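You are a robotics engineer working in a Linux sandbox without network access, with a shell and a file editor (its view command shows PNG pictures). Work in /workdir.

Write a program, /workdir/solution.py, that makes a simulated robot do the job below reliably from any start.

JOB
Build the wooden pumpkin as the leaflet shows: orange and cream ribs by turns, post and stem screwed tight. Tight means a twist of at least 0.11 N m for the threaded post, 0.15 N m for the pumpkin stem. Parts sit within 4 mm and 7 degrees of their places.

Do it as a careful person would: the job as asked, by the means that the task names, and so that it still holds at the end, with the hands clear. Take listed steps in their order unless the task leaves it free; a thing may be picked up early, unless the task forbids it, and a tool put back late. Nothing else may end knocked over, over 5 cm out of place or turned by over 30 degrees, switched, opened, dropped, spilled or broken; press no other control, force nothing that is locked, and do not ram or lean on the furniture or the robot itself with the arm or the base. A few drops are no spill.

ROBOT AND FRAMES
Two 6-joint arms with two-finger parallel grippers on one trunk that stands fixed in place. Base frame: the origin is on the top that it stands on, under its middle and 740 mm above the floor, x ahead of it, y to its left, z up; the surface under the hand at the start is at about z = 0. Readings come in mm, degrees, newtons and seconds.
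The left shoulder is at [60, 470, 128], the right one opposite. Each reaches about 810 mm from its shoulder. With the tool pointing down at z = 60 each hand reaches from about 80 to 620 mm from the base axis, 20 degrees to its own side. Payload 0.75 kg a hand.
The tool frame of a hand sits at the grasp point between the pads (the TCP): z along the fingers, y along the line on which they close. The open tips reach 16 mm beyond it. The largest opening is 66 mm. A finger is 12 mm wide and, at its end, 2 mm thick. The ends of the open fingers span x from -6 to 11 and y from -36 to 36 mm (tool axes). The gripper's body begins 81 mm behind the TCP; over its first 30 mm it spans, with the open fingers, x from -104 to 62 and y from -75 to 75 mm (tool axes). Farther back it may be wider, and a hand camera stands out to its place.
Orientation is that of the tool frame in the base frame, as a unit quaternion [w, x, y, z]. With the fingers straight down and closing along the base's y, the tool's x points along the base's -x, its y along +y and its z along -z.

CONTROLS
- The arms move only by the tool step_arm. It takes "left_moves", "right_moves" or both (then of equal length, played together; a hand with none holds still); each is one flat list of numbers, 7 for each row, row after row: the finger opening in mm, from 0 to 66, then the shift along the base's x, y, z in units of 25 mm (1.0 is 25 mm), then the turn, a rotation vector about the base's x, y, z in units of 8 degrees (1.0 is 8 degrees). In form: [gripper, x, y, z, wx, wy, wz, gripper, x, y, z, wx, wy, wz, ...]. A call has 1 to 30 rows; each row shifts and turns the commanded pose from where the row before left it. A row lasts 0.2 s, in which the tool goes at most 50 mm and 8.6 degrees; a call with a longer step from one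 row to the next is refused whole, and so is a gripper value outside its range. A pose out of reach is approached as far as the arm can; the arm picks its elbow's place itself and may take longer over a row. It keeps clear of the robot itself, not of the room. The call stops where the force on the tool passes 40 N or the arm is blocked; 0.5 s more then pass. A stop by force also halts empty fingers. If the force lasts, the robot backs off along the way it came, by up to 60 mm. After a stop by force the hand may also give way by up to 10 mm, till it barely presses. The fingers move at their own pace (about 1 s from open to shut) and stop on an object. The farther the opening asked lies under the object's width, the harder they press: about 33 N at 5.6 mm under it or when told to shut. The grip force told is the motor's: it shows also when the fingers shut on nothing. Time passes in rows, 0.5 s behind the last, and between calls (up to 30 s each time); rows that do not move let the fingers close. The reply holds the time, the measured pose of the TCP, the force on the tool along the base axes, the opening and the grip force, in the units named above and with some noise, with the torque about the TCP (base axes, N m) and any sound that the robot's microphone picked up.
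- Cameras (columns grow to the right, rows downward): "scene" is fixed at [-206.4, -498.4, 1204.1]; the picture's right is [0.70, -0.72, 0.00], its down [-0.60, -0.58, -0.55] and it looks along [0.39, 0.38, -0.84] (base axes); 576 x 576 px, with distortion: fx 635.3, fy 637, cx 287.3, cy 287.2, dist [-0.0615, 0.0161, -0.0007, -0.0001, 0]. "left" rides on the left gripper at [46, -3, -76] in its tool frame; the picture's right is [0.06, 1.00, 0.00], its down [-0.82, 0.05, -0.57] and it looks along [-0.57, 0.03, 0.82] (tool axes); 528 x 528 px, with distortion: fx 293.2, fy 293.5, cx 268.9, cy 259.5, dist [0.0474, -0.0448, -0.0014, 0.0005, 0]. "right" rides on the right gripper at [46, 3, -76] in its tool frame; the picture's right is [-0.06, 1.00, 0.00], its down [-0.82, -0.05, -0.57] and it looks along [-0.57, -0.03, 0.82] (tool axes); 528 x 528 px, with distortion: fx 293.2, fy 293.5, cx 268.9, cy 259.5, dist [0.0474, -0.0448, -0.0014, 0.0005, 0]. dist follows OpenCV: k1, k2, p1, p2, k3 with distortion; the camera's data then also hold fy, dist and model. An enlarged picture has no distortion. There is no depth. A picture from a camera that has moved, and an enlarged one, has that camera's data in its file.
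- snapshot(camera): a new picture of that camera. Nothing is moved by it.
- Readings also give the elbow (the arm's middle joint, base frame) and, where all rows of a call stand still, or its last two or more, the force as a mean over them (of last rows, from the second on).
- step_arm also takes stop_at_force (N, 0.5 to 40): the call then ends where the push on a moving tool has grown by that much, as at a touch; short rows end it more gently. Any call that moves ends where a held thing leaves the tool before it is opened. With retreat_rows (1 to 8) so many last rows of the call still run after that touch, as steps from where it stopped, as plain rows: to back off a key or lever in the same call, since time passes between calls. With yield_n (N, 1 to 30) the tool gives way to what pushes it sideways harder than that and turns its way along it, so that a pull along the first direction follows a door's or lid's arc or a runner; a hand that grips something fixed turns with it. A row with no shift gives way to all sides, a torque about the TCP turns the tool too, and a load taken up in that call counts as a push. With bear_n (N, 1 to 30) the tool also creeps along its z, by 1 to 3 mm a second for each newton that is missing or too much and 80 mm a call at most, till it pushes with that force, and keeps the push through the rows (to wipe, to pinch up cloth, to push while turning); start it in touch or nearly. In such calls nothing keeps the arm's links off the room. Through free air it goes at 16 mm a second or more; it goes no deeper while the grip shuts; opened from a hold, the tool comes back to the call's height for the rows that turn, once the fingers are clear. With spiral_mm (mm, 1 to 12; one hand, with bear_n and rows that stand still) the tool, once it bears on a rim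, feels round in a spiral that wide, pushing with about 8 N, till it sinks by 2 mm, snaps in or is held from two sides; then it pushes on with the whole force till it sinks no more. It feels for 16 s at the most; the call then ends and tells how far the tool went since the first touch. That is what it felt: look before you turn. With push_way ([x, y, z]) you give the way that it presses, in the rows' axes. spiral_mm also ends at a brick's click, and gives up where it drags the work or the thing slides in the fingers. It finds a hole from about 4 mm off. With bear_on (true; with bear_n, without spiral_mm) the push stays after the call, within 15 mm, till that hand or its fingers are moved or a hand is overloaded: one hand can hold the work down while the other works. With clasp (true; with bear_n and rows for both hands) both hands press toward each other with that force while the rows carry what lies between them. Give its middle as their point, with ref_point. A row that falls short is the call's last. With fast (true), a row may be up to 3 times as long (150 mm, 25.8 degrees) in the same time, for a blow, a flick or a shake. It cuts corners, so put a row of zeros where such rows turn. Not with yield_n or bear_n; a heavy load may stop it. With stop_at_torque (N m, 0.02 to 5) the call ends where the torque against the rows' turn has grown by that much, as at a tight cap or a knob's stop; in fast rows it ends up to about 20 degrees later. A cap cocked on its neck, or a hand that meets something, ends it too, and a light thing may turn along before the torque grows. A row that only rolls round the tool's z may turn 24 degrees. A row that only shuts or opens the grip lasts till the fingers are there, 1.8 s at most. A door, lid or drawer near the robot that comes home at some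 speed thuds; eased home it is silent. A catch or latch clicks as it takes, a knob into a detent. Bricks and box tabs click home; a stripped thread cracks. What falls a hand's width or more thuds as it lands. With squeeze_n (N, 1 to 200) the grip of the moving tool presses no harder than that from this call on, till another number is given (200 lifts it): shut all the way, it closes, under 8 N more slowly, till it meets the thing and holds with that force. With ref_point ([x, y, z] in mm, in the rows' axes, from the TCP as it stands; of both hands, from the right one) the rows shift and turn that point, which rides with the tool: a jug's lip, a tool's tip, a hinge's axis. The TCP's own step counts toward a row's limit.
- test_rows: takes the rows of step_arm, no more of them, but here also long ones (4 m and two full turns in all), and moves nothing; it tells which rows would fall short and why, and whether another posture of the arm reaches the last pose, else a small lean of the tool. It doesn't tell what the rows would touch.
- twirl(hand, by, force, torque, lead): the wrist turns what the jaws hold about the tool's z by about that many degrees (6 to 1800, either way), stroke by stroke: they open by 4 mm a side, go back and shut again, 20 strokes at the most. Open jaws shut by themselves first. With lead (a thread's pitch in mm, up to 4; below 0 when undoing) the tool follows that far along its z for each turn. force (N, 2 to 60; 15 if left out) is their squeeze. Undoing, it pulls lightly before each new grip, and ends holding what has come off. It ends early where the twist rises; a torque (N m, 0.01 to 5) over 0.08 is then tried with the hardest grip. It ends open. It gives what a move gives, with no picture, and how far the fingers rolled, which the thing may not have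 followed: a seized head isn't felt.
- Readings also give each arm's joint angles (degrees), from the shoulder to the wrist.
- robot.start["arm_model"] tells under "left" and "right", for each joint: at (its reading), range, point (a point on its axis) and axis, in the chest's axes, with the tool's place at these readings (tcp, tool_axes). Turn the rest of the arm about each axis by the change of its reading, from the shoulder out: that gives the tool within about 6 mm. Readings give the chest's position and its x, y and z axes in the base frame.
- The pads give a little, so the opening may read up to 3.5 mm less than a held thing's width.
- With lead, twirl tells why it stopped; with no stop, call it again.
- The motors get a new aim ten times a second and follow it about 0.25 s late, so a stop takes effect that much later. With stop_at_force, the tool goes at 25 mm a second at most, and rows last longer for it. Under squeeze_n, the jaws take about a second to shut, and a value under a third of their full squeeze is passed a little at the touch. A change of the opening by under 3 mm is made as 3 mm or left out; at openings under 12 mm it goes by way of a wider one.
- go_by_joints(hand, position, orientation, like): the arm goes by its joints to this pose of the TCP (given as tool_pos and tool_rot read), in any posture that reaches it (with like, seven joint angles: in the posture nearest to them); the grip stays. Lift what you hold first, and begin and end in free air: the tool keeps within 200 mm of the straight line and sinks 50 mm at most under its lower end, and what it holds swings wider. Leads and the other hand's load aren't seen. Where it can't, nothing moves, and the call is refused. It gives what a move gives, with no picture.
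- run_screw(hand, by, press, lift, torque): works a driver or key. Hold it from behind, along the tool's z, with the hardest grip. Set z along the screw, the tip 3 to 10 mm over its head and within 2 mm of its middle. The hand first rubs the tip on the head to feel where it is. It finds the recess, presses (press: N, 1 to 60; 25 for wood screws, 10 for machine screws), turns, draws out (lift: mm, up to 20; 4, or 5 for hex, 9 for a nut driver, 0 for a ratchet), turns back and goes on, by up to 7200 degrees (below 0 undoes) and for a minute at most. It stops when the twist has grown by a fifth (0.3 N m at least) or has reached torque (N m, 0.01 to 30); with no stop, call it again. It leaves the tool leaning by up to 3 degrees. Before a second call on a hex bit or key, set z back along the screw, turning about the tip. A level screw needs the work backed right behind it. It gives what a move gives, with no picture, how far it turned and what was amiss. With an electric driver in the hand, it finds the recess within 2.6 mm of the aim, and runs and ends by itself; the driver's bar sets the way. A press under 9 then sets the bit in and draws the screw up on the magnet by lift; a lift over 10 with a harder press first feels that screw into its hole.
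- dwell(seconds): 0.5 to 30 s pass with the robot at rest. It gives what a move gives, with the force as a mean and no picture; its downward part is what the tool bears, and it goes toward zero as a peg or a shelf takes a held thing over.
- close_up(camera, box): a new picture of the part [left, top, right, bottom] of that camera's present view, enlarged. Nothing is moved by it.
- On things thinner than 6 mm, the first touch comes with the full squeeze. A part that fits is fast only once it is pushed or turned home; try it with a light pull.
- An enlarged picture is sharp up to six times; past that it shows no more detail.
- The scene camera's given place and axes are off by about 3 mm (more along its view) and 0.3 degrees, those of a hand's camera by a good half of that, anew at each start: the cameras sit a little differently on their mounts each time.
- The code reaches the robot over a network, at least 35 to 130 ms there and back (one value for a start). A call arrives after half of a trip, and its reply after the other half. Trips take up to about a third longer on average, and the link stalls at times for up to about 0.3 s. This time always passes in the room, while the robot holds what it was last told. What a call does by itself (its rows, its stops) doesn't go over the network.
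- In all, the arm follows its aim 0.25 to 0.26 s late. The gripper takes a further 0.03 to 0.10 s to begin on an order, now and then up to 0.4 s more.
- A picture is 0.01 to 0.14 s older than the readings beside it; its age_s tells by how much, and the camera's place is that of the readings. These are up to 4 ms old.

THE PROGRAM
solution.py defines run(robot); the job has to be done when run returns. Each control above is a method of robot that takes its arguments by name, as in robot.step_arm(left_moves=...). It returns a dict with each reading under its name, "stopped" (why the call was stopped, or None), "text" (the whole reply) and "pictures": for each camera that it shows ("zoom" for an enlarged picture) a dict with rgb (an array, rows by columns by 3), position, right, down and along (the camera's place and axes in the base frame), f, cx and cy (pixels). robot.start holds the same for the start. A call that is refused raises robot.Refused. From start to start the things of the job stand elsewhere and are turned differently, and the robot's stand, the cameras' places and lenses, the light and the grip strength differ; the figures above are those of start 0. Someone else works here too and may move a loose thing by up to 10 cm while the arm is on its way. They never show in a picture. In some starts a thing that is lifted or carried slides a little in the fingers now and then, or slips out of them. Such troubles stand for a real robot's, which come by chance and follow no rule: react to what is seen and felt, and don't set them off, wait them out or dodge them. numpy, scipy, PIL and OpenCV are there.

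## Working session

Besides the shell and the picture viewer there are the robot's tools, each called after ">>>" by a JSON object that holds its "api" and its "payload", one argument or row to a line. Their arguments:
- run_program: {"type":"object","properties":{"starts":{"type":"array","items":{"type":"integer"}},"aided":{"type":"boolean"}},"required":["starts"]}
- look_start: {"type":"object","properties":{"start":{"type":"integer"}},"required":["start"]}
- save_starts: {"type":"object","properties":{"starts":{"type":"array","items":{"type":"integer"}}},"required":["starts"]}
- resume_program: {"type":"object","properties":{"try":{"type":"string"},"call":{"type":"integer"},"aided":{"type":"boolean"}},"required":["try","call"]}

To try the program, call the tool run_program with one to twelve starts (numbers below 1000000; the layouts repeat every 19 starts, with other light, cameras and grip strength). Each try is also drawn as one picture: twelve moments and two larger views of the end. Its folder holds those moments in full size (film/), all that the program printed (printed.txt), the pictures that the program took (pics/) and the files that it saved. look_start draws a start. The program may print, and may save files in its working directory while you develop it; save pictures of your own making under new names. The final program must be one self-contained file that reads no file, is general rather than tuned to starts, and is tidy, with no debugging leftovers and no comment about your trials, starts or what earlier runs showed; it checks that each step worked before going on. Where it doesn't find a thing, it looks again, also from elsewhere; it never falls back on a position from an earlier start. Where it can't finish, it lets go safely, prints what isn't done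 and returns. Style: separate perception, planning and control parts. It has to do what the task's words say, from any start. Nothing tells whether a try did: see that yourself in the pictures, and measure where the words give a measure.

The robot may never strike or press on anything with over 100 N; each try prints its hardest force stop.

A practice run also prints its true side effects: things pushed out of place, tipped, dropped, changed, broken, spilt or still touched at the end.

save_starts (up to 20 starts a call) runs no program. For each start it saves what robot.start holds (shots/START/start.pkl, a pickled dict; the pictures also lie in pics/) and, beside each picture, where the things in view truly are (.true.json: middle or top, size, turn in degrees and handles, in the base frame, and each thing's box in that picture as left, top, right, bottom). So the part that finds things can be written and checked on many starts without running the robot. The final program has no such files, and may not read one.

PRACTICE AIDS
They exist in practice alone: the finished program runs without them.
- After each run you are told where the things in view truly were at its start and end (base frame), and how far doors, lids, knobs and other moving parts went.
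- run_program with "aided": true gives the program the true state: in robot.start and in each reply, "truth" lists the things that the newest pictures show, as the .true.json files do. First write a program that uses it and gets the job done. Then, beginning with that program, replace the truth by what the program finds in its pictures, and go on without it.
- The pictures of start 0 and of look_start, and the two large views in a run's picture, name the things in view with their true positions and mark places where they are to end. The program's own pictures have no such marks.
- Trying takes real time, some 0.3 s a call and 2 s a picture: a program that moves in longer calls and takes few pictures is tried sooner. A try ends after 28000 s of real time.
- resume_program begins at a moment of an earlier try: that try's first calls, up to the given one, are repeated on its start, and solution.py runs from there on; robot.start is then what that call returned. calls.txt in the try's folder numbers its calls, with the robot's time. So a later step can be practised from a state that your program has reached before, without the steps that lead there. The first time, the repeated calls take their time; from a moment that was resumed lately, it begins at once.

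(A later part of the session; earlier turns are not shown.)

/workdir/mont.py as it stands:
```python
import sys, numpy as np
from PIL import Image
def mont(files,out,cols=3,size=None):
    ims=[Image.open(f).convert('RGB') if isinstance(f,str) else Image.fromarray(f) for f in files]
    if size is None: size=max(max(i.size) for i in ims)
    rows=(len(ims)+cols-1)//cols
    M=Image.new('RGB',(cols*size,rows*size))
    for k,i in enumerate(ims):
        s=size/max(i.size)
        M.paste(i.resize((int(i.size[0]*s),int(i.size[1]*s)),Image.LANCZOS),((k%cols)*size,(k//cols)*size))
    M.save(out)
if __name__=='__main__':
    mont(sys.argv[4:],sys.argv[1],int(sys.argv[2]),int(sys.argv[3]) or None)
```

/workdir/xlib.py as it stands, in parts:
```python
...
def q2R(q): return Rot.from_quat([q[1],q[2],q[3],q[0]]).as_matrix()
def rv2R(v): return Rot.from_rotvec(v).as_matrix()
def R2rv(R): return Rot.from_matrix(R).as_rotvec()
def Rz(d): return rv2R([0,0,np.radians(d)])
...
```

```bash
cd /workdir/runs/004_start1; cut -c1-170 printed.txt | sed 's/ open 66.0 0.[01]//; s/ right//' | sed -n '1,32p;52,92p;122,131p'; ls *.pkl; python3 ../../mont.py ../../v/a.png 3 0 a0.png r0.png r1.png r2.png r3.png r4.png
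```

```text
3  [245.8 -71.6 163.3] err [ 5.8 -1.6 -6.7] [-0.7  0.4 -0.8] F [5.7, 10.7, 2.0] T [-0.02, -0.02, -0.03] q [65.0, 16.9, 0.0, 79.8, 0.1, 84.1, -4.3]
5  [245.4 -71.5 163. ] err [ 5.4 -1.5 -7. ] [-0.5  0.3 -0.7] F [4.8, 8.2, 1.9] T [-0.07, 0.0, -0.05] q [65.0, 16.8, 0.0, 80.0, 0.1, 83.9, -4.3]
6 p0+1 [245.3 -71.5 163.1] err [ 3.8 -1.5 -6.9] [-0.5  0.3 -0.7] F [4.1, 8.7, 1.2] T [-0.06, 0.02, -0.06] q [65.0, 16.8, 0.0, 80.0, 0.1, 83.9, -4.3]
8 p0+1 [245.3 -71.5 163.1] err [ 2.3 -1.5 -6.9] [-0.5  0.3 -0.6] F [1.2, 4.8, -0.5] T [-0.01, -0.05, -0.13] open 66.0 0.2 q [65.0, 16.8, 0.0, 80.0, 0.1, 83.9, -4.4]
10 p0+1 [245.3 -71.4 163.2] err [ 0.8 -1.4 -6.8] [-0.5  0.2 -0.4] F [2.1, 7.5, 0.8] T [-0.05, -0.04, -0.13] q [65.0, 16.7, 0.0, 80.0, 0.1, 83.8, -4.6]
12 p0+1 [245.3 -71.6 163.3] err [-0.7 -1.6 -6.7] [-0.5  0.3 -0.4] F [-0.5, 0.8, -1.7] T [0.04, -0.11, -0.15] q [65.0, 16.7, 0.0, 80.0, 0.1, 83.9, -4.7
14 p0+1 [245.4 -71.8 163.8] err [-2.1 -1.8 -6.2] [-0.5  0.3 -0.2] F [-2.0, -3.3, -4.2] T [0.04, -0.1, -0.12] q [65.0, 16.7, 0.0, 79.9, 0.1, 84.0, -4.9
16 p0+1 [247.3 -72.2 165.4] err [-1.7 -2.2 -4.6] [-0.4  0.4 -0.2] F [-3.9, -4.9, -3.6] T [0.04, -0.09, -0.11] q [64.8, 16.7, 0.0, 79.6, 0.1, 84.2, -5.
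18 p0+1 [247.7 -71.7 166.1] err [-2.8 -1.7 -3.9] [-0.3  0.2 -0.2] F [-4.8, -7.2, -3.6] T [0.04, -0.04, -0.1] q [64.7, 16.7, 0.0, 79.5, 0.1, 84.2, -5.2
20 p0+1 [250. -73. 166.] err [-2. -3. -4.] [-0.3  0.4 -0.2] F [-1.9, -3.6, -3.7] T [0.05, -0.07, -0.11] q [64.4, 16.7, 0.0, 79.4, 0.1, 84.3, -5.5]
22 p0-1 [250.1 -72.9 166.1] err [-0.4 -2.9 -3.9] [-0.3  0.4 -0.2] F [-2.0, -2.7, -0.4] T [-0.11, -0.02, -0.03] q [64.4, 16.7, 0.0, 79.4, 0.1, 84.3, -5
24 p0-1 [250.1 -72.8 166.2] err [ 1.1 -2.8 -3.8] [-0.3  0.2 -0.2] F [-0.4, -1.8, -2.6] T [0.09, -0.05, 0.05] q [64.4, 16.7, 0.0, 79.4, 0.1, 84.3, -5.5
26 p0-1 [250.2 -72.5 166.2] err [ 2.7 -2.5 -3.8] [-0.3  0.2 -0.2] F [2.2, 2.7, 2.1] T [-0.07, 0.0, 0.11] q [64.4, 16.7, 0.0, 79.4, 0.1, 84.2, -5.5]
28 p0-1 [249.1 -71.9 166.4] err [ 3.1 -1.9 -3.6] [-0.1  0.2 -0.2] F [3.7, 4.1, 1.7] T [-0.11, -0.01, 0.12] q [64.5, 16.7, 0.0, 79.4, 0.1, 84.1, -5.3]
30 p0-1 [248.  -71.5 166. ] err [ 3.5 -1.5 -4. ] [-0.1  0.2 -0.4] F [3.6, 5.2, 1.8] T [0.07, -0.09, 0.1] q [64.7, 16.7, 0.0, 79.5, 0.1, 84.1, -5.1]
32 p0-1 [246.4 -71.1 165.8] err [ 3.4 -1.1 -4.2] [-0.3  0.2 -0.4] F [4.8, 7.0, 1.6] T [-0.04, 0.02, 0.12] q [64.9, 16.7, 0.0, 79.6, 0.1, 84.0, -4.8]
34 p0-1 [245.2 -70.9 165.2] err [ 3.7 -0.9 -4.8] [-0.3  0.2 -0.4] F [5.0, 6.7, 3.6] T [-0.1, 0.03, 0.15] q [65.1, 16.7, 0.0, 79.7, 0.1, 84.0, -4.7]
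36 p0-1 [243.8 -70.4 164.4] err [ 3.8 -0.4 -5.6] [-0.3  0.2 -0.3] F [3.8, 6.7, 1.3] T [-0.01, -0.04, 0.09] q [65.3, 16.7, 0.0, 79.8, 0.1, 83.9, -4.5]
38 p0-1 [242.7 -71.1 163.3] err [ 4.2 -1.1 -6.7] [-0.5  0.3 -0.4] F [6.4, 9.9, 0.4] T [-0.09, 0.01, 0.1] q [65.3, 16.7, 0.0, 80.1, 0.1, 83.9, -4.4]
40 p0-1 [241.2 -71.4 162.8] err [ 4.2 -1.4 -7.2] [-0.5  0.3 -0.4] F [5.7, 10.4, 2.2] T [-0.11, 0.01, 0.15] q [65.5, 16.5, 0.0, 80.4, 0.1, 83.8, -4.2]
42 p0-1 [240.1 -71.2 162.6] err [ 4.6 -1.2 -7.4] [-0.5  0.3 -0.4] F [6.0, 9.5, 0.9] T [0.04, 0.02, 0.11] q [65.7, 16.5, 0.0, 80.5, 0.1, 83.8, -4.1]
44 p0-1 [238.3 -71.  163.6] err [ 4.3 -1.  -6.4] [-0.5  0.3 -0.4] F [4.9, 10.4, 0.5] T [-0.03, 0.03, 0.15] q [65.9, 16.3, 0.0, 80.6, 0.1, 83.8, -3.9]
46 p0+1 [238.2 -71.3 163. ] err [ 2.7 -1.3 -7. ] [-0.6  0.4 -0.4] F [4.0, 7.6, 0.9] T [-0.06, 0.0, 0.13] q [65.9, 16.3, 0.0, 80.8, 0.1, 83.7, -3.9]
48 p0+1 [238.1 -71.4 163.1] err [ 1.1 -1.4 -6.9] [-0.6  0.4 -0.4] F [3.6, 6.7, 0.9] T [-0.1, 0.04, 0.03] q [65.9, 16.2, 0.0, 80.8, 0.1, 83.7, -3.9]
50 p0+1 [238.1 -71.4 163.2] err [-0.4 -1.4 -6.8] [-0.5  0.3 -0.4] F [0.7, 3.8, -1.5] T [-0.01, -0.04, -0.09] q [65.9, 16.2, 0.0, 80.8, 0.1, 83.7, -3.9
52 p0+1 [238.  -71.8 163.3] err [-2.  -1.8 -6.7] [-0.7  0.5 -0.2] F [-1.8, -0.9, -3.1] T [0.06, -0.07, -0.13] q [65.9, 16.2, 0.0, 80.8, 0.1, 83.8, -4.
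54 p1+1 [238.1 -71.7 164.6] err [-1.9 -3.2 -5.4] [-0.6  0.4 -0.2] F [-2.6, -4.7, -3.8] T [0.08, -0.04, -0.06] q [65.9, 16.2, 0.0, 80.5, 0.1, 84.0, -4.
56 p1+1 [238.8 -70.2 167.5] err [-1.2 -3.2 -2.5] [-0.3  0.2 -0.2] F [-3.5, -7.7, -3.3] T [0.11, -0.08, -0.02] open 66.0 0.2 q [65.8, 16.2, 0.0, 80.0, 0.1, 84.2, -4.
58 p1+1 [239.5 -69.2 168.4] err [-0.5 -3.7 -1.6] [-0.1  0.1 -0.2] F [-3.6, -8.7, -3.1] T [0.04, -0.06, 0.0] q [65.8, 16.3, 0.0, 79.7, 0.1, 84.2, -4.0]
60 p1+1 [239.9 -68.  168.3] err [-0.1 -4.  -1.7] [-0.1  0.1 -0.2] F [-4.3, -9.6, -2.7] T [0.08, -0.09, -0.02] q [65.8, 16.5, 0.0, 79.3, 0.1, 84.3, -4.
62 p1+1 [240.6 -66.3 168.3] err [ 0.6 -3.8 -1.7] [-0.1  0.1 -0.2] F [-4.0, -9.3, -3.1] T [0.06, -0.05, 0.06] q [65.8, 16.9, 0.0, 78.7, 0.1, 84.5, -4.0
64 p1+1 [241.1 -65.3 168.5] err [ 1.1 -4.3 -1.5] [-0.1  0.1 -0.2] F [-3.3, -9.7, -2.2] T [0.08, -0.04, 0.1] q [65.8, 17.1, 0.0, 78.4, 0.1, 84.6, -4.0]
104 p2+1 [239.5 -73.7 168.9] err [-0.5 -3.7 -4.1] [-0.3  0.4 -0.2] F [-3.6, -6.2, -3.8] T [0.11, -0.03, 0.02] q [65.6, 15.6, 0.0, 80.6, 0.1, 84.2, -4.
106 p2+1 [239.8 -73.2 171. ] err [-0.2 -3.2 -3.5] [-0.1  0.2 -0.2] F [-3.5, -7.8, -3.3] T [0.07, -0.01, 0.01] q [65.6, 15.6, 0.0, 80.2, 0.1, 84.5, -4.
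108 p2+1 [239.4 -73.4 171.8] err [-0.6 -3.4 -4.2] [-0.4  0.3 -0.2] F [-3.7, -7.2, -3.3] T [0.05, 0.0, 0.0] q [65.6, 15.6, 0.0, 80.0, 0.1, 84.9, -4.2]
110 p2+1 [239.6 -73.  173.2] err [-0.4 -3.  -4.3] [-0.2  0.3 -0.2] F [-4.0, -7.6, -3.1] T [0.08, -0.01, 0.01] q [65.6, 15.6, 0.0, 79.7, 0.1, 85.0, -4.
112 p2+1 [239.3 -73.4 174.5] err [-0.7 -3.4 -4.5] [-0.4  0.3 -0.2] F [-2.6, -6.2, -3.2] T [0.09, -0.02, 0.06] q [65.6, 15.6, 0.0, 79.5, 0.1, 85.4, -4.
114 p2+1 [239.5 -73.2 175.7] err [-0.5 -3.2 -4.8] [-0.4  0.3 -0.2] F [-2.6, -6.4, -3.8] T [0.07, -0.05, 0.01] q [65.6, 15.6, 0.0, 79.2, 0.1, 85.6, -4.
116 p2+1 [239.7 -73.2 176.8] err [-0.3 -3.2 -5.2] [-0.4  0.3 -0.2] F [-4.1, -6.8, -3.8] T [0.06, -0.05, 0.03] q [65.6, 15.6, 0.0, 79.0, 0.1, 85.8, -4.
118 p2-1 [239.7 -73.1 176.9] err [-0.3 -3.1 -3.6] [-0.4  0.3 -0.2] F [-1.1, -3.8, -2.0] T [-0.08, -0.01, 0.01] q [65.6, 15.6, 0.0, 79.0, 0.1, 85.8, -4
120 p2-1 [240.  -72.  177.2] err [ 0.  -2.  -1.8] [-0.1  0.1 -0.2] F [-1.3, -1.3, 0.9] T [-0.09, 0.02, 0.03] q [65.6, 15.6, 0.0, 79.0, 0.1, 85.5, -4.2
122 p2-1 [240.3 -71.5 177.1] err [ 0.3 -1.5 -0.4] [ 0.1  0.1 -0.2] F [0.7, -0.3, -0.1] T [-0.1, 0.0, 0.04] q [65.6, 15.6, 0.0, 79.0, 0.1, 85.4, -4.2]
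124 p2-1 [240.4 -71.3 174.5] err [ 0.4 -1.3 -1.5] [ 0.1  0.1 -0.2] F [2.3, 4.5, 2.4] T [-0.09, -0.02, 0.01] q [65.6, 15.7, 0.0, 79.4, 0.1, 84.8, -4.2]
126 p2-1 [240.6 -70.9 174.2] err [ 0.6 -0.9 -0.3] [ 0.3 -0.1 -0.2] F [1.0, 3.4, 3.8] T [-0.09, 0.03, 0.06] q [65.6, 15.7, 0.0, 79.5, 0.1, 84.6, -4.2]
128 p2-1 [240.7 -71.2 172.7] err [ 0.7 -1.2 -0.3] [ 0.3 -0.1 -0.2] F [1.1, 4.1, 3.0] T [-0.08, 0.0, 0.06] open 66.0 0.2 q [65.6, 15.7, 0.0, 79.8, 0.1, 84.4, -4.2]
130 p2-1 [240.9 -70.7 172.3] err [ 0.9 -0.7  0.8] [ 0.4  0.  -0.2] F [0.5, 0.7, 2.8] T [-0.04, 0.01, 0.04] q [65.6, 15.7, 0.0, 79.8, 0.1, 84.2, -4.2]
132 p2-1 [240.7 -70.9 170.6] err [ 0.7 -0.9  0.6] [ 0.4  0.  -0.2] F [1.0, 2.8, 3.0] T [-0.08, 0.01, 0.05] q [65.6, 15.7, 0.0, 80.2, 0.1, 83.8, -4.2]
134 p2-1 [240.9 -70.4 170.4] err [ 0.9 -0.4  1.9] [ 0.6 -0.1 -0.2] F [0.4, 0.6, 3.8] T [-0.12, 0.01, 0.05] q [65.6, 15.7, 0.0, 80.2, 0.1, 83.6, -4.2]
136 p2-1 [240.9 -70.3 169. ] err [ 0.9 -0.3  2. ] [ 0.5 -0.1 -0.2] F [0.2, 1.5, 3.6] T [-0.07, -0.02, 0.05] open 66.0 0.2 q [65.6, 15.7, 0.0, 80.4, 0.1, 83.4, -4.2]
138 p2-1 [240.7 -70.6 166.9] err [ 0.7 -0.6  1.4] [ 0.5 -0.1 -0.2] F [0.6, 0.9, 3.2] T [-0.09, -0.01, -0.01] q [65.6, 15.7, 0.0, 80.8, 0.1, 83.0, -4.2
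140 p2-1 [240.8 -70.6 165.6] err [ 0.8 -0.6  1.6] [ 0.6 -0.1 -0.2] F [0.6, 1.1, 3.4] T [-0.07, 0.0, -0.01] q [65.6, 15.7, 0.0, 81.0, 0.1, 82.8, -4.2]
142 p2+1 [240.3 -71.2 165.4] err [ 0.3 -1.2 -0.1] [ 0.3 -0.1 -0.2] F [-1.2, -2.6, 0.1] T [0.08, -0.03, -0.03] q [65.6, 15.7, 0.0, 81.0, 0.1, 83.0, -4.
144 p2+1 [239.8 -72.5 165.4] err [-0.2 -2.5 -1.6] [ 0.1  0.1 -0.2] F [-3.0, -8.8, -2.6] T [0.08, -0.03, 0.03] q [65.6, 15.7, 0.0, 81.0, 0.1, 83.3, -4.
146 p2+1 [239.6 -72.9 165.5] err [-0.4 -2.9 -3. ] [-0.1  0.2 -0.2] F [-2.9, -7.8, -2.8] T [0.09, -0.07, 0.03] q [65.6, 15.7, 0.0, 81.0, 0.1, 83.5, -4.
148 p2+1 [240.  -72.4 167.3] err [ 0.  -2.4 -2.7] [-0.1  0.1 -0.2] F [-3.0, -8.9, -3.6] T [0.05, -0.04, 0.03] q [65.6, 15.8, 0.0, 80.7, 0.1, 83.7, -4.
150 r0+1 [240.  -69.7 166.7] err [ 0.   0.3 -3.3] [-0.2  0.1 -0.4] F [2.5, 6.9, 2.8] T [-0.12, -0.02, -0.05] q [65.6, 15.8, 0.0, 80.8, 0.5, 82.9, -4.2
152 r0+1 [238.8 -69.2 163. ] err [-1.2  0.8 -7. ] [-0.9  0.5  0.2] F [5.1, 11.1, 1.6] T [-0.11, -0.05, -0.15] q [65.6, 15.7, 0.0, 81.5, 0.8, 81.9, -4.
154 r0+1 [238.7 -69.2 163.3] err [-1.3  0.8 -6.7] [-0.9  0.4  0.1] F [4.7, 11.5, 1.7] T [-0.11, -0.05, -0.09] q [65.4, 15.0, 0.0, 82.6, 1.2, 80.6, -4.
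156 r0+1 [239.  -69.2 163.5] err [-1.   0.8 -6.5] [-0.8  0.2  0.2] F [3.6, 10.6, 1.7] T [-0.12, -0.03, -0.1] q [65.3, 14.3, 0.0, 83.5, 1.5, 79.3, -5.3
158 r0+1 [238.3 -68.8 162.9] err [-1.7  1.2 -7.1] [-0.7  0.3 -0. ] F [4.0, 10.9, 1.3] T [-0.09, -0.04, -0.08] q [65.0, 13.8, 0.0, 84.5, 2.2, 78.0, -5.
160 r0-1 [237.6 -72.1 163.5] err [-2.4 -2.1 -6.5] [-0.7  0.6 -0. ] F [-2.1, -4.6, -4.3] T [0.09, 0.08, -0.09] q [65.0, 13.7, 0.0, 84.4, 2.1, 79.2, -5.
162 r0-1 [239.7 -73.7 165.8] err [-0.3 -3.7 -4.2] [-0.2  0.2  0.1] F [-3.4, -7.2, -2.7] T [0.11, 0.04, 0.03] open 66.0 0.2 q [65.0, 13.7, 0.0, 83.9, 1.3, 80.0, -5.3
164 r0-1 [239.9 -73.6 167.2] err [-0.1 -3.6 -2.8] [-0.   0.4  0.1] F [-5.0, -9.5, -3.3] T [0.08, 0.02, 0.04] q [65.0, 14.4, 0.0, 82.7, 1.2, 81.4, -5.3
166 r0-1 [241.7 -74.5 167.8] err [ 1.7 -4.5 -2.2] [0.2 0.1 0.1] F [-3.0, -8.4, -2.6] T [0.12, 0.05, 0.08] q [65.0, 14.7, 0.0, 82.1, 0.6, 82.2, -5.2]
168 r0-1 [242.7 -75.2 167.4] err [ 2.7 -5.2 -2.6] [-0.1  0.1 -0. ] F [-2.4, -9.0, -3.4] T [0.09, 0.03, 0.12] q [65.1, 15.5, 0.0, 81.1, 0.1, 83.7, -4.9
170 r0-1 [242.6 -75.7 167.6] err [ 2.6 -5.7 -2.4] [-0.1  0.4 -0.2] F [-3.6, -9.5, -2.5] T [0.09, 0.04, 0.06] q [65.2, 16.0, 0.0, 80.2, -0.1, 84.9, -4.
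172 r0-1 [242.2 -75.2 167.9] err [ 2.2 -5.2 -2.1] [ 0.2 -0.  -0.2] F [-2.7, -9.4, -2.7] T [0.11, 0.05, 0.07] q [65.6, 16.5, 0.0, 79.5, -0.8, 85.8, -4.
174 r0-1 [242.2 -75.1 167.9] err [ 2.2 -5.1 -2.1] [ 0.2  0.4 -0.2] F [-2.3, -9.1, -3.0] T [0.07, 0.01, 0.12] q [65.6, 17.3, 0.0, 78.4, -0.8, 87.1, -4.
176 r0+1 [243.  -73.1 167.7] err [ 3.  -3.1 -2.3] [-0.4  0.  -0.3] F [1.1, 1.6, 1.0] T [-0.05, 0.05, -0.06] q [65.7, 17.4, 0.0, 78.2, -0.9, 86.7, -4.1
178 r0+1 [242.6 -70.8 165.3] err [ 2.6 -0.8 -4.7] [-0.8  0.1 -0.2] F [4.8, 8.1, 2.4] T [-0.11, -0.05, 0.08] q [65.7, 17.4, 0.0, 78.7, -0.6, 85.7, -4.1
180 r0+1 [241.7 -70.  162.2] err [ 1.7  0.  -7.8] [-0.8  0.1 -0.1] F [4.6, 10.7, 0.9] T [-0.11, -0.03, 0.03] q [65.7, 16.9, 0.0, 79.9, -0.2, 84.0, -4.
182 r1+1 [238.  -70.7 162.4] err [-2.  -0.7 -7.6] [-0.8  0.4 -0.1] F [-1.0, -0.7, -2.3] T [0.06, -0.13, -0.13] q [65.6, 16.9, 0.0, 79.9, 0.9, 84.6, -4
184 r1+1 [238.  -71.5 163. ] err [-2.  -1.5 -7. ] [-0.8  0.3 -0.1] F [-1.6, -2.1, -2.7] T [0.0, -0.1, -0.12] q [65.1, 16.9, 0.0, 79.8, 1.8, 84.9, -5.0
244 r2+1 [239.2 -72.2 167.6] err [-0.8 -2.2 -2.4] [-0.2  0.   0. ] F [-2.5, -4.7, -0.8] T [-0.09, 0.01, -0.1] q [65.8, 15.8, 0.0, 80.5, 0.0, 83.9, -4.
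246 rnd [237.6 -37.8 167. ] err [ 0.3 -4.5 -3. ] [-0.1  1.1 -0.5] F [-4.3, -11.4, -3.6] T [0.11, 0.02, -0.09] q [73.0, 26.5, 0.0, 65.3, -12.6, 94.5, -
248 rnd [323.8 -89.3 166.3] err [-2.5 -3.6 -3.7] [-0.5  1.2 -0.2] F [-7.4, -6.6, -2.2] T [-0.02, -0.05, -0.11] q [46.3, 22.1, 0.0, 73.9, 21.1, 86.9, -
250 rnd [259.2 -93.3 166.4] err [ 3.7 -2.9 -3.6] [-0.2  0.8  0.1] F [6.7, 6.9, 1.6] T [0.01, 0.08, 0.1] q [54.5, 3.9, 0.0, 100.1, 18.7, 61.8, -36.8]
252 rnd [249.5  -6.  166.9] err [ 0.9 -2.4 -3.1] [-0.5  1.7 -0.7] F [-3.2, -16.6, -4.9] T [0.08, 0.05, -0.05] q [74.9, 43.1, 0.0, 38.4, -19.5, 111.9, 
254 rnd [287.1 -53.9 160.5] err [ 1.   0.2 -9.5] [-1.5  1.3 -0.4] F [6.6, 12.0, 2.3] T [-0.02, -0.03, -0.12] q [60.6, 21.8, 0.0, 72.9, 2.0, 82.9, -83.
256 rnd [248.8 -26.7 165.5] err [ -0.4  -0.6 -10.3] [-2.1 -0.2  0.7] F [6.5, 12.7, 1.4] T [-0.05, -0.04, 0.11] q [59.7, 27.3, 0.0, 64.9, 17.7, 91.4, 7
258 rnd [288.2 -57.9 183.1] err [ 3.5 -2.5 -5.6] [-0.4  0.9 -1.4] F [3.7, 6.2, 0.6] T [-0.03, 0.1, -0.08] q [58.9, 32.6, 0.0, 51.8, 5.3, 107.0, -35.2]
260 rnd [279.3 -70.6 161.2] err [-1.4  0.6 -8.8] [-1.1  1.5 -0.1] F [6.1, 11.6, 2.4] T [-0.06, -0.02, -0.07] q [57.3, 19.6, 0.0, 76.5, 9.0, 84.1, -53.
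262 rnd [198.4 -36.2 167.7] err [ 10.7 -10.7  -2.3] [-1.2  0.2 10.8] F [-1.5, -9.8, -3.8] T [0.05, 0.07, 0.11] q [76.5, 15.8, 0.0, 81.1, -9.7, 78.2, 6
log.pkl
```

View /workdir/v/a.png

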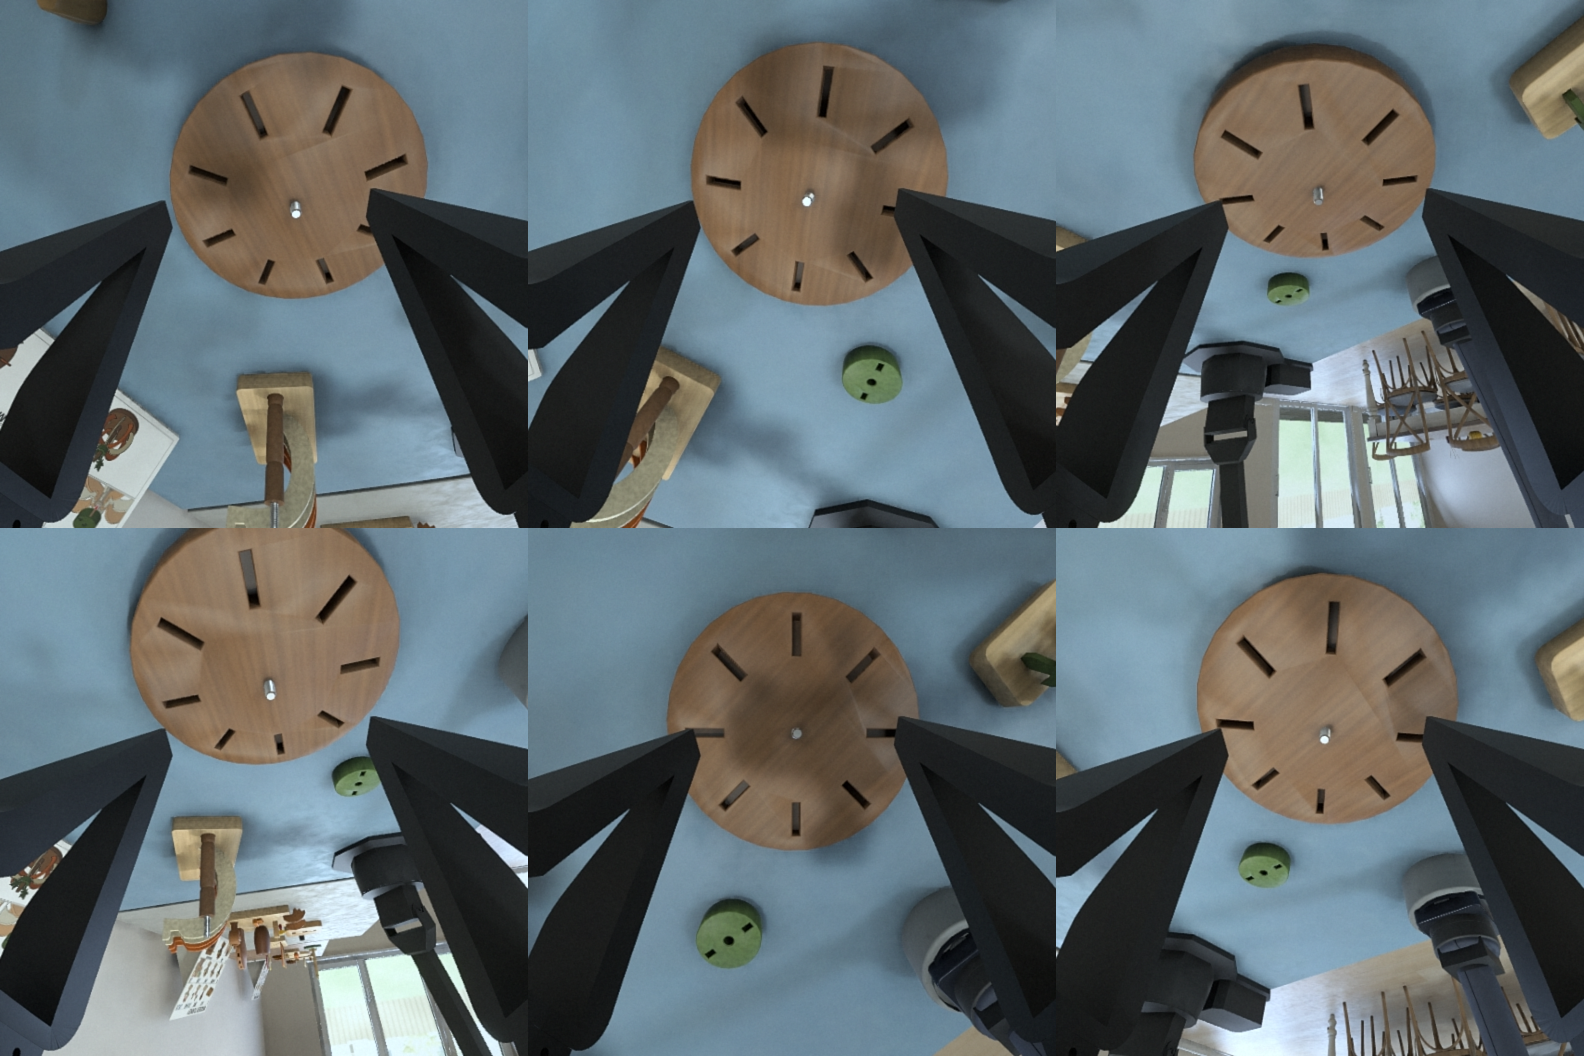

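```bash
cd /workdir; python3 -c "
import pickle
L=pickle.load(open('runs/004_start1/log.pkl','rb'))
keys=set(L[10]['reply'])|set(L[11]['reply'])
for i,l in enumerate(L):
    ex={k:v for k,v in l['reply'].items() if k not in keys}
    if ex: print(i+1,ex)
print(L[261]['reply']['text'])
print(L[261]['args'])
"
```

```text
5 {'left_mean force': [0.3, -0.73, 0.99], 'right_mean force': [5.26, 9.56, 1.21]}
262 {'right hand out of reach, approached as far as the arm can': "row 13 (row 13: the arm would meet the robot's body; short by 3.0 mm and 3.0 degrees)"}
270 {'right hand out of reach, approached as far as the arm can': "row 3 (row 3: the arm would meet the robot's body; short by 9.0 mm and 8.0 degrees)"}
292 {'right hand out of reach, approached as far as the arm can': "row 1 (row 1: the arm would meet the robot's body; short by 4.0 mm and 2.0 degrees)"}
clock: 135.8
left_tool_pos: [296.4, 356.8, 315.5]
left_tool_rot: [-0.008, 0.001, 1.0, 0.002]
left_ft_force: [0.7, -0.2, 0.9]
left_ft_torque: [0.0, -0.01, 0.04]
left_opening: 66.0
left_finger_force: 0.0
left_joint angles: [25.4, -15.6, 0.0, 89.7, 0.2, 106.8, 25.3]
left_elbow: [38.9, 480.1, 432.9]
right_tool_pos: [198.4, -36.2, 167.7]
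right_tool_rot: [0.093, -0.144, 0.985, 0.008]
right_ft_force: [-1.5, -9.8, -3.8]
right_ft_torque: [0.05, 0.07, 0.11]
right_opening: 66.0
right_finger_force: 0.1
right_joint angles: [76.5, 15.8, 0.0, 81.1, -9.7, 78.2, 61.3]
right_elbow: [92.9, -335.1, 399.7]
right hand out of reach, approached as far as the arm can: row 13 (row 13: the arm would meet the robot's body; short by 3.0 mm and 3.0 degrees)
right joints allow a turn about the tool's z of: [110.0, -230.0]
chest position: [-0.0, 0.1, 128.0]
chest axes: [[1.0, 0.0, 0.0], [0.0, 1.0, 0.0], [0.0, 0.0, 1.0]]
{'right_moves': [66.0, -0.2656933695523565, 0.13066839699317634, 0.0, 0.013427108350097038, -0.04757814658830212, -0.9378837854055128, 66.0, -0.2656933695523565, 0.13066839699317634, 0.0, 0.013427108350097038, -0.04757814658830212, -0.9378837854055128, 66.0, -0.2656933695523565, 0.13066839699317634, 0.0, 0.013427108350097038, -0.04757814658830212, -0.9378837854055128, 66.0, -0.2656933695523565, 0.13066839699317634, 0.0, 0.013427108350097038, -0.04757814658830212, -0.9378837854055128, 66.0, -0.2656933695523565, 0.13066839699317634, 0.0, 0.013427108350097038, -0.04757814658830212, -0.9378837854055128, 66.0, -0.2656933695523565, 0.13066839699317634, 0.0, 0.013427108350097038, -0.04757814658830212, -0.9378837854055128, 66.0, -0.2656933695523565, 0.13066839699317634, 0.0, 0.013427108350097038, -0.04757814658830212, -0.9378837854055128, 66.0, -0.2656933695523565, 0.13066839699317634, 0.0, 0.013427108350097038, -0.04757814658830212, -0.9378837854055128, 66.0, -0.2656933695523565, 0.13066839699317634, 0.0, 0.013427108350097038, -0.04757814658830212, -0.9378837854055128, 66.0, -0.2656933695523565, 0.13066839699317634, 0.0, 0.013427108350097038, -0.04757814658830212, -0.9378837854055128, 66.0, -0.2656933695523565, 0.13066839699317634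, 0.0, 0.013427108350097038, -0.04757814658830212, -0.9378837854055128, 66.0, -0.2656933695523565, 0.13066839699317634, 0.0, 0.013427108350097038, -0.04757814658830212, -0.9378837854055128, 66.0, -0.2656933695523565, 0.13066839699317634, 0.0, 0.013427108350097038, -0.04757814658830212, -0.9378837854055128, 66.0, -0.2656933695523565, 0.13066839699317634, 0.0, 0.013427108350097038, -0.04757814658830212, -0.9378837854055128]}
```

```bash
cd /workdir; cat > vlib.py <<'EOF'
import numpy as np, cv2, pickle
from scipy.spatial.transform import Rotation as Rot
from scipy.optimize import least_squares
from xlib import *
def TT(R=np.eye(3),p=(0,0,0)):
    T=np.eye(4); T[:3,:3]=R; T[:3,3]=p; return T
def inv(T): return TT(T[:3,:3].T,-T[:3,:3].T@T[:3,3])
def ap(T,P): return np.asarray(P)@T[:3,:3].T+T[:3,3]
def v2T(v): return TT(rv2R(v[3:6]),v[:3])
def T2v(T): return np.r_[T[:3,3],R2rv(T[:3,:3])]
def camT(p):
    R=np.c_[p['right'],p['down'],p['along']]; u,_,vt=np.linalg.svd(R); return TT(u@vt,p['position'])
def Kof(p): return np.array([[p['f'],0,p['cx']],[0,p.get('fy',p['f']),p['cy']],[0,0,1.]])
def proj(p,Pc):
    x=Pc[...,0]/Pc[...,2]; y=Pc[...,1]/Pc[...,2]
    if 'dist' in p:
        k1,k2,p1,p2,k3=p['dist']; r2=x*x+y*y; s=1+r2*(k1+r2*(k2+r2*k3))
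        x,y=x*s+2*p1*x*y+p2*(r2+2*x*x),y*s+p1*(r2+2*y*y)+2*p2*x*y
    return np.stack([p['f']*x+p['cx'],p.get('fy',p['f'])*y+p['cy']],-1)
def rays(p,uv):
    uv=np.asarray(uv,float).reshape(-1,1,2)
    xy=cv2.undistortPoints(uv,Kof(p),np.array(p.get('dist',np.zeros(5)),float)).reshape(-1,2)
    return np.c_[xy,np.ones(len(xy))]
def samp(img,uv):
    uv=np.asarray(uv,np.float32); sh=uv.shape[:-1]; m=uv.reshape(sh[0],-1,2)
    return cv2.remap(img,m[...,0],m[...,1],cv2.INTER_LINEAR,borderMode=cv2.BORDER_REPLICATE).reshape(*sh,-1)
def rectify(p,T,xr,yr,s):
    "picture of plane z=0 of frame T (in camera frame)"
    X,Y=np.meshgrid(np.arange(xr[0],xr[1],1/s),np.arange(yr[1],yr[0],-1/s))
    uv=proj(p,ap(T,np.stack([X,Y,0*X],-1))).astype(np.float32)
    return cv2.remap(p['rgb'],uv[...,0],uv[...,1],cv2.INTER_CUBIC)
def save(n,im): cv2.imwrite(n,im[...,::-1])
def fk(model,q):
    R=np.eye(3); t=np.zeros(3); pts=[];axs=[]
    for j in range(7):
        a=np.array(model['axis'][j],float); o=np.array(model['point'][j],float)
        if not a.any(): continue
        a/=np.linalg.norm(a)
        pts.append(R@o+t); axs.append(R@a)
        Rj=rv2R(a*np.radians(q[j]-model['at'][j])); t=t+R@(o-Rj@o); R=R@Rj
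    A=np.array(model['tool_axes']).T; u,_,vt=np.linalg.svd(A)
    return TT(R@u@vt,R@np.array(model['tcp'])+t),np.array(pts),np.array(axs)
EOF
cat > m1.py <<'EOF'
from vlib import *
L=pickle.load(open('runs/004_start1/log.pkl','rb'))
P=[l for l in L if 'pic' in l]
B=TT(Rz(-87),[252,-18,24])
def blobs(p):
    g=p['rgb'].astype(np.float32)[...,0]
    bg=cv2.medianBlur(p['rgb'][...,0].copy(),31).astype(np.float32)
    m=(g<0.7*bg).astype(np.uint8)
    n,lab,st,c=cv2.connectedComponentsWithStats(m)
    return np.array([c[i] for i in range(1,n) if 40<st[i,4]<900])
def slotpts(g):
    r0,r1,w=g[:3]; out=[];nn=[]
    for k in range(8):
        R=Rz(45*k)
        for r in np.linspace(r0+2,r1-2,10):
            for s in(-1,1): out.append(R@[r,s*w/2,0]); nn.append(R@[0,s,0])
        for y in(-1.5,0,1.5):
            out.append(R@[r0,y,0]); nn.append(R@[-1,0,0]); out.append(R@[r1,y,0]); nn.append(R@[1,0,0])
    return np.array(out),np.array(nn)
def measure(p,T,g,rng):
    X,N=slotpts(g); Tg=np.cross(N,[0,0,1])
    uv=proj(p,ap(T,X)); t=proj(p,ap(T,X+Tg*.1))-uv; t/=np.linalg.norm(t,axis=1)[:,None]
    n=np.c_[t[:,1],-t[:,0]]; sg=np.sign(((proj(p,ap(T,X+N*.1))-uv)*n).sum(1)); n*=sg[:,None]
    s=np.arange(-rng-1,rng+1.01,.25)
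    img=p['rgb'].astype(np.float32)
    pr=samp(img,uv[:,None]+s[None,:,None]*n[:,None])
    pr=pr[...,0]; d=pr[:,8:]-pr[:,:-8]; sc=s[4:-4]
    k=d.argmax(1); dm=d.max(1); w=np.clip(d-0.6*dm[:,None],0,None)*(np.abs(sc[None]-sc[k][:,None])<1.5)
    off=(w*sc).sum(1)/(w.sum(1)+1e-9)
    out=samp(img,(uv+n*(off[:,None]+2))[:,None])[:,0]
    ok=(dm>20)&(k>0)&(k<len(sc)-1)&(out[:,0]>out[:,2]*1.2)
    return uv+n*off[:,None],n,ok
def fit(p,T,g):
    for rng in(4,3,2,1.5):
        m,n,ok=measure(p,T,g,rng); X,_=slotpts(g)
        r=least_squares(lambda v:((proj(p,ap(T@v2T(v),X))-m)*n).sum(1)[ok],np.zeros(6),loss='soft_l1',f_scale=.2,x_scale=[1,1,1,.01,.01,.01])
        T=T@v2T(r.x)
    return T,(m,n,ok),np.median(np.abs(r.fun))
g=np.array([57,84,6.5])
res=[]
for l in P:
    p=l['pic']; T=inv(camT(p))@B
    c=np.array([Rz(45*k)@[70.5,0,0] for k in range(8)]); uv=proj(p,ap(T,c)); b=blobs(p)
    best=max(((np.linalg.norm((uv+bb-u)[:,None]-b[None],axis=2).min(1)<9).sum()-np.linalg.norm(bb-u)/100,tuple(bb-u)) for bb in b for u in uv)
    D=np.linalg.norm((uv+best[1])[:,None]-b[None],axis=2); ok=D.min(1)<11
    if ok.sum()<5: res.append(None); continue
    tg=b[D.argmin(1)]
    r=least_squares(lambda v:(proj(p,ap(T@v2T(v),c))-tg)[ok].ravel(),np.zeros(6),loss='soft_l1',x_scale=[1,1,1,.01,.01,.01])
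    res.append(fit(p,T@v2T(r.x),g))
for it in range(3):
    idx=[i for i in range(len(P)-25,len(P)) if res[i]]
    def f(v):
        gg=[v[0],141-v[0],v[1]]; X,_=slotpts(gg)
        return np.concatenate([((proj(P[i]['pic'],ap(res[i][0],X))-res[i][1][0])*res[i][1][1]).sum(1)[res[i][1][2]] for i in idx])
    r=least_squares(f,[g[0],g[2]],loss='soft_l1',f_scale=.2); g=np.array([r.x[0],141-r.x[0],r.x[1]]); print(g)
    res=[fit(l['pic'],r_[0],g) if r_ else None for l,r_ in zip(P,res)]
pickle.dump([r_[0] if r_ else None for r_ in res],open('v/m1.pkl','wb'))
for l,r_ in list(zip(P,res))[::4]+list(zip(P,res))[-24:]:
    if not r_: continue
    C=B@inv(r_[0]); C0=camT(l['pic']); st=l['state']; W=TT(q2R(st['right_tool_rot']),st['right_tool_pos']); W1=C@inv(C0)@W
    print(np.round(W1[:3,3]-W[:3,3],1),np.round(np.degrees(R2rv(W1[:3,:3]@W[:3,:3].T)),2),round(r_[2],2),r_[1][2].sum(),st['right_joint angles'])
save('v/a.png',np.hstack([rectify(P[i]['pic'],res[i][0],(-105,105),(-105,105),4) for i in (0,-20)]))
EOF
python3 m1.py
```

```text
[56.93214391 84.06785609  6.78543346]
[56.75847116 84.24152884  6.83807064]
[56.42057543 84.57942457  6.86336188]
[2.1 0.7 1.4] [-0.66 -1.67  1.62] 0.23 188 [65.0, 16.9, 0.0, 79.8, 0.1, 84.1, -4.3]
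[2.4 0.9 0.1] [-0.58 -1.64  1.65] 0.23 189 [65.0, 16.7, 0.0, 80.0, 0.1, 83.9, -4.7]
[1.9 0.8 0.4] [-0.67 -1.67  1.67] 0.21 187 [64.4, 16.7, 0.0, 79.4, 0.1, 84.3, -5.5]
[2.2 0.7 0.1] [-0.62 -1.67  1.65] 0.22 185 [64.5, 16.7, 0.0, 79.4, 0.1, 84.1, -5.3]
[2.3 0.9 0.1] [-0.57 -1.6   1.64] 0.22 192 [65.3, 16.7, 0.0, 79.8, 0.1, 83.9, -4.5]
[ 2.2  0.9 -0.3] [-0.49 -1.72  1.63] 0.2 199 [65.9, 16.3, 0.0, 80.6, 0.1, 83.8, -3.9]
[ 2.   0.9 -0.8] [-0.4  -1.81  1.61] 0.2 199 [65.9, 16.2, 0.0, 80.8, 0.1, 83.8, -4.0]
[ 2.1  1.  -0.7] [-0.48 -1.72  1.62] 0.2 196 [65.8, 16.5, 0.0, 79.3, 0.1, 84.3, -4.0]
[1.8 0.9 0. ] [-0.53 -1.79  1.57] 0.23 190 [65.9, 17.8, 0.0, 77.4, 0.1, 85.0, -4.0]
[ 1.9  0.9 -0.2] [-0.47 -1.74  1.62] 0.23 195 [65.9, 17.8, 0.0, 78.4, 0.1, 84.4, -4.0]
[ 1.8  1.1 -0.6] [-0.54 -1.85  1.61] 0.2 194 [65.9, 17.0, 0.0, 79.8, 0.1, 83.8, -4.0]
[ 2.2  1.  -0.5] [-0.55 -1.69  1.66] 0.21 200 [65.6, 15.7, 0.0, 81.7, 0.1, 83.3, -4.2]
[ 1.9  0.7 -0.2] [-0.57 -1.76  1.6 ] 0.18 198 [65.6, 15.6, 0.0, 81.1, 0.1, 83.7, -4.2]
[ 2.   0.9 -0.6] [-0.45 -1.75  1.58] 0.22 201 [65.6, 15.6, 0.0, 80.0, 0.1, 84.9, -4.2]
[ 2.   0.7 -0.2] [-0.51 -1.75  1.55] 0.23 202 [65.6, 15.6, 0.0, 79.0, 0.1, 85.8, -4.2]
[2.1 1.1 0. ] [-0.5  -1.75  1.57] 0.22 199 [65.6, 15.7, 0.0, 79.4, 0.1, 84.8, -4.2]
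[2.2 1.1 0.2] [-0.59 -1.71  1.61] 0.21 196 [65.6, 15.7, 0.0, 80.2, 0.1, 83.8, -4.2]
[ 2.1  0.9 -0.4] [-0.5  -1.76  1.61] 0.22 197 [65.6, 15.7, 0.0, 81.0, 0.1, 82.8, -4.2]
[ 1.9  0.7 -0.6] [-0.46 -1.74  1.61] 0.26 199 [65.6, 15.8, 0.0, 80.7, 0.1, 83.7, -4.2]
[ 2.1  0.5 -0.8] [-0.42 -1.72  1.65] 0.21 200 [65.3, 14.3, 0.0, 83.5, 1.5, 79.3, -5.3]
[ 2.4  0.9 -0.2] [-0.52 -1.66  1.65] 0.19 201 [65.0, 14.4, 0.0, 82.7, 1.2, 81.4, -5.3]
[ 1.9  0.8 -0.3] [-0.38 -1.82  1.57] 0.21 195 [65.6, 16.5, 0.0, 79.5, -0.8, 85.8, -4.2]
[ 2.1  0.7 -0.1] [-0.67 -1.71  1.63] 0.24 196 [65.7, 16.9, 0.0, 79.9, -0.2, 84.0, -4.2]
[ 1.6  1.2 -0.4] [-0.72 -1.94  1.77] 0.21 207 [64.4, 16.9, 0.0, 78.9, 3.4, 86.2, -6.0]
[2.4 1.2 0.6] [-0.5  -1.6   1.65] 0.19 196 [64.4, 17.3, 0.0, 78.9, 2.2, 85.4, -5.7]
[1.6 1.1 0.4] [-0.54 -1.77  1.63] 0.23 187 [66.2, 16.1, 0.0, 81.1, -1.7, 82.8, -3.5]
[ 1.   1.  -0.4] [-0.5 -2.   1.6] 0.2 201 [66.0, 15.8, 0.0, 81.1, -0.3, 83.6, -4.2]
[ 1.9  0.6 -0.6] [-0.42 -1.82  1.57] 0.19 203 [65.8, 15.8, 0.0, 80.9, -0.1, 83.9, -8.1]
[ 2.   0.8 -0.2] [-0.52 -1.75  1.64] 0.19 206 [65.8, 15.8, 0.0, 80.8, -0.1, 83.9, -6.6]
[ 2.   0.8 -0.4] [-0.51 -1.78  1.61] 0.19 196 [65.8, 15.8, 0.0, 80.7, -0.1, 83.7, -2.8]
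[ 1.9  1.  -0. ] [-0.51 -1.75  1.62] 0.21 197 [65.8, 15.8, 0.0, 80.5, 0.0, 83.9, -4.4]
[2.2 2.7 2.5] [-1.   -0.7   1.01] 0.21 194 [74.9, 43.1, 0.0, 38.4, -19.5, 111.9, -72.0]
[ 1.5  0.2 -1.3] [-0.8  -1.27  1.64] 0.17 206 [57.3, 19.6, 0.0, 76.5, 9.0, 84.1, -53.9]
[1.9 2.4 0.7] [-0.2  -1.62  1.9 ] 0.14 203 [74.8, -1.0, 0.0, 105.0, -10.9, 60.6, 14.2]
[-0.5 -0.9  0.1] [-0.1  -2.3   1.37] 0.27 160 [64.2, 29.8, 0.0, 60.2, 1.8, 107.8, -44.1]
[ 0.3 -1.9 -3.7] [-1.2  -1.02  1.56] 0.14 190 [38.0, 7.5, 0.0, 96.5, 27.8, 81.8, -120.1]
[2.  1.6 0.6] [-0.22 -1.85  1.84] 0.19 208 [76.2, -3.0, 0.0, 107.1, -8.3, 59.1, 28.1]
[1.7 1.9 2.9] [-0.52 -1.31  1.36] 0.25 180 [73.0, 26.5, 0.0, 65.3, -12.6, 94.5, -28.9]
[ 1.4  0.2 -3.2] [-1.15 -1.24  1.46] 0.12 204 [46.3, 22.1, 0.0, 73.9, 21.1, 86.9, -89.9]
[ 0.5  0.9 -2.3] [-0.53 -1.48  1.94] 0.17 203 [54.5, 3.9, 0.0, 100.1, 18.7, 61.8, -36.8]
[2.2 2.7 2.5] [-1.   -0.7   1.01] 0.21 194 [74.9, 43.1, 0.0, 38.4, -19.5, 111.9, -72.0]
[3.7 0.8 0.6] [-1.31 -1.4   1.52] 0.17 195 [60.6, 21.8, 0.0, 72.9, 2.0, 82.9, -83.3]
[ 0.4 -0.2 -2.2] [-0.52 -2.15  1.69] 0.22 199 [59.7, 27.3, 0.0, 64.9, 17.7, 91.4, 74.3]
[0.1 1.1 0.4] [-0.73 -1.63  1.09] 0.2 198 [58.9, 32.6, 0.0, 51.8, 5.3, 107.0, -35.2]
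[ 1.5  0.2 -1.3] [-0.8  -1.27  1.64] 0.17 206 [57.3, 19.6, 0.0, 76.5, 9.0, 84.1, -53.9]
[2.4 1.4 0.9] [-0.15 -1.94  1.7 ] 0.21 201 [76.5, 15.8, 0.0, 81.1, -9.7, 78.2, 61.3]
[ 1.3  0.2 -2.6] [-0.67 -1.6   1.68] 0.15 206 [54.0, 2.2, 0.0, 101.9, 18.3, 63.2, -37.0]
[0.1 0.3 0.2] [-0.38 -1.71  1.12] 0.18 191 [63.8, 31.1, 0.0, 56.7, 0.5, 103.1, -34.4]
[1.9 2.4 0.7] [-0.2  -1.62  1.9 ] 0.14 203 [74.8, -1.0, 0.0, 105.0, -10.9, 60.6, 14.2]
[2.5 2.2 0.6] [-0.18 -1.95  1.75] 0.18 208 [76.6, 1.5, 0.0, 102.0, -13.6, 62.4, 31.4]
[ 2.3 -0.  -1.4] [-0.53 -1.48  2.03] 0.15 183 [62.2, -0.5, 0.0, 103.3, 3.3, 66.1, -57.3]
[-0.5 -0.9  0.1] [-0.1  -2.3   1.37] 0.27 160 [64.2, 29.8, 0.0, 60.2, 1.8, 107.8, -44.1]
[2.7 1.4 0.8] [-0.55 -1.38  1.87] 0.15 181 [70.7, 4.0, 0.0, 96.5, -2.3, 74.8, -17.6]
[ 0.  -0.4 -2. ] [-0.51 -1.59  0.96] 0.16 175 [56.1, 35.1, 0.0, 48.5, 13.9, 116.8, -38.7]
[ 2.5 -0.  -1.1] [-0.84 -1.24  1.99] 0.15 186 [56.5, -10.2, 0.0, 115.6, 12.2, 56.9, -65.5]
[ 0.3 -1.9 -3.7] [-1.2  -1.02  1.56] 0.14 190 [38.0, 7.5, 0.0, 96.5, 27.8, 81.8, -120.1]
[ 2.4 -0.2 -0.8] [-0.79 -0.72  1.52] 0.15 160 [55.4, 19.9, 0.0, 73.8, 1.7, 95.9, -119.6]
[ 2.1 -1.1 -2.1] [-0.63 -1.33  1.99] 0.15 174 [54.3, -3.5, 0.0, 106.7, 13.2, 69.9, -61.5]
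[1.6 1.5 0. ] [-0.23 -1.88  1.87] 0.17 208 [73.6, -4.4, 0.0, 108.4, -4.4, 58.9, 19.8]
[2.  1.6 0.6] [-0.22 -1.85  1.84] 0.19 208 [76.2, -3.0, 0.0, 107.1, -8.3, 59.1, 28.1]
```

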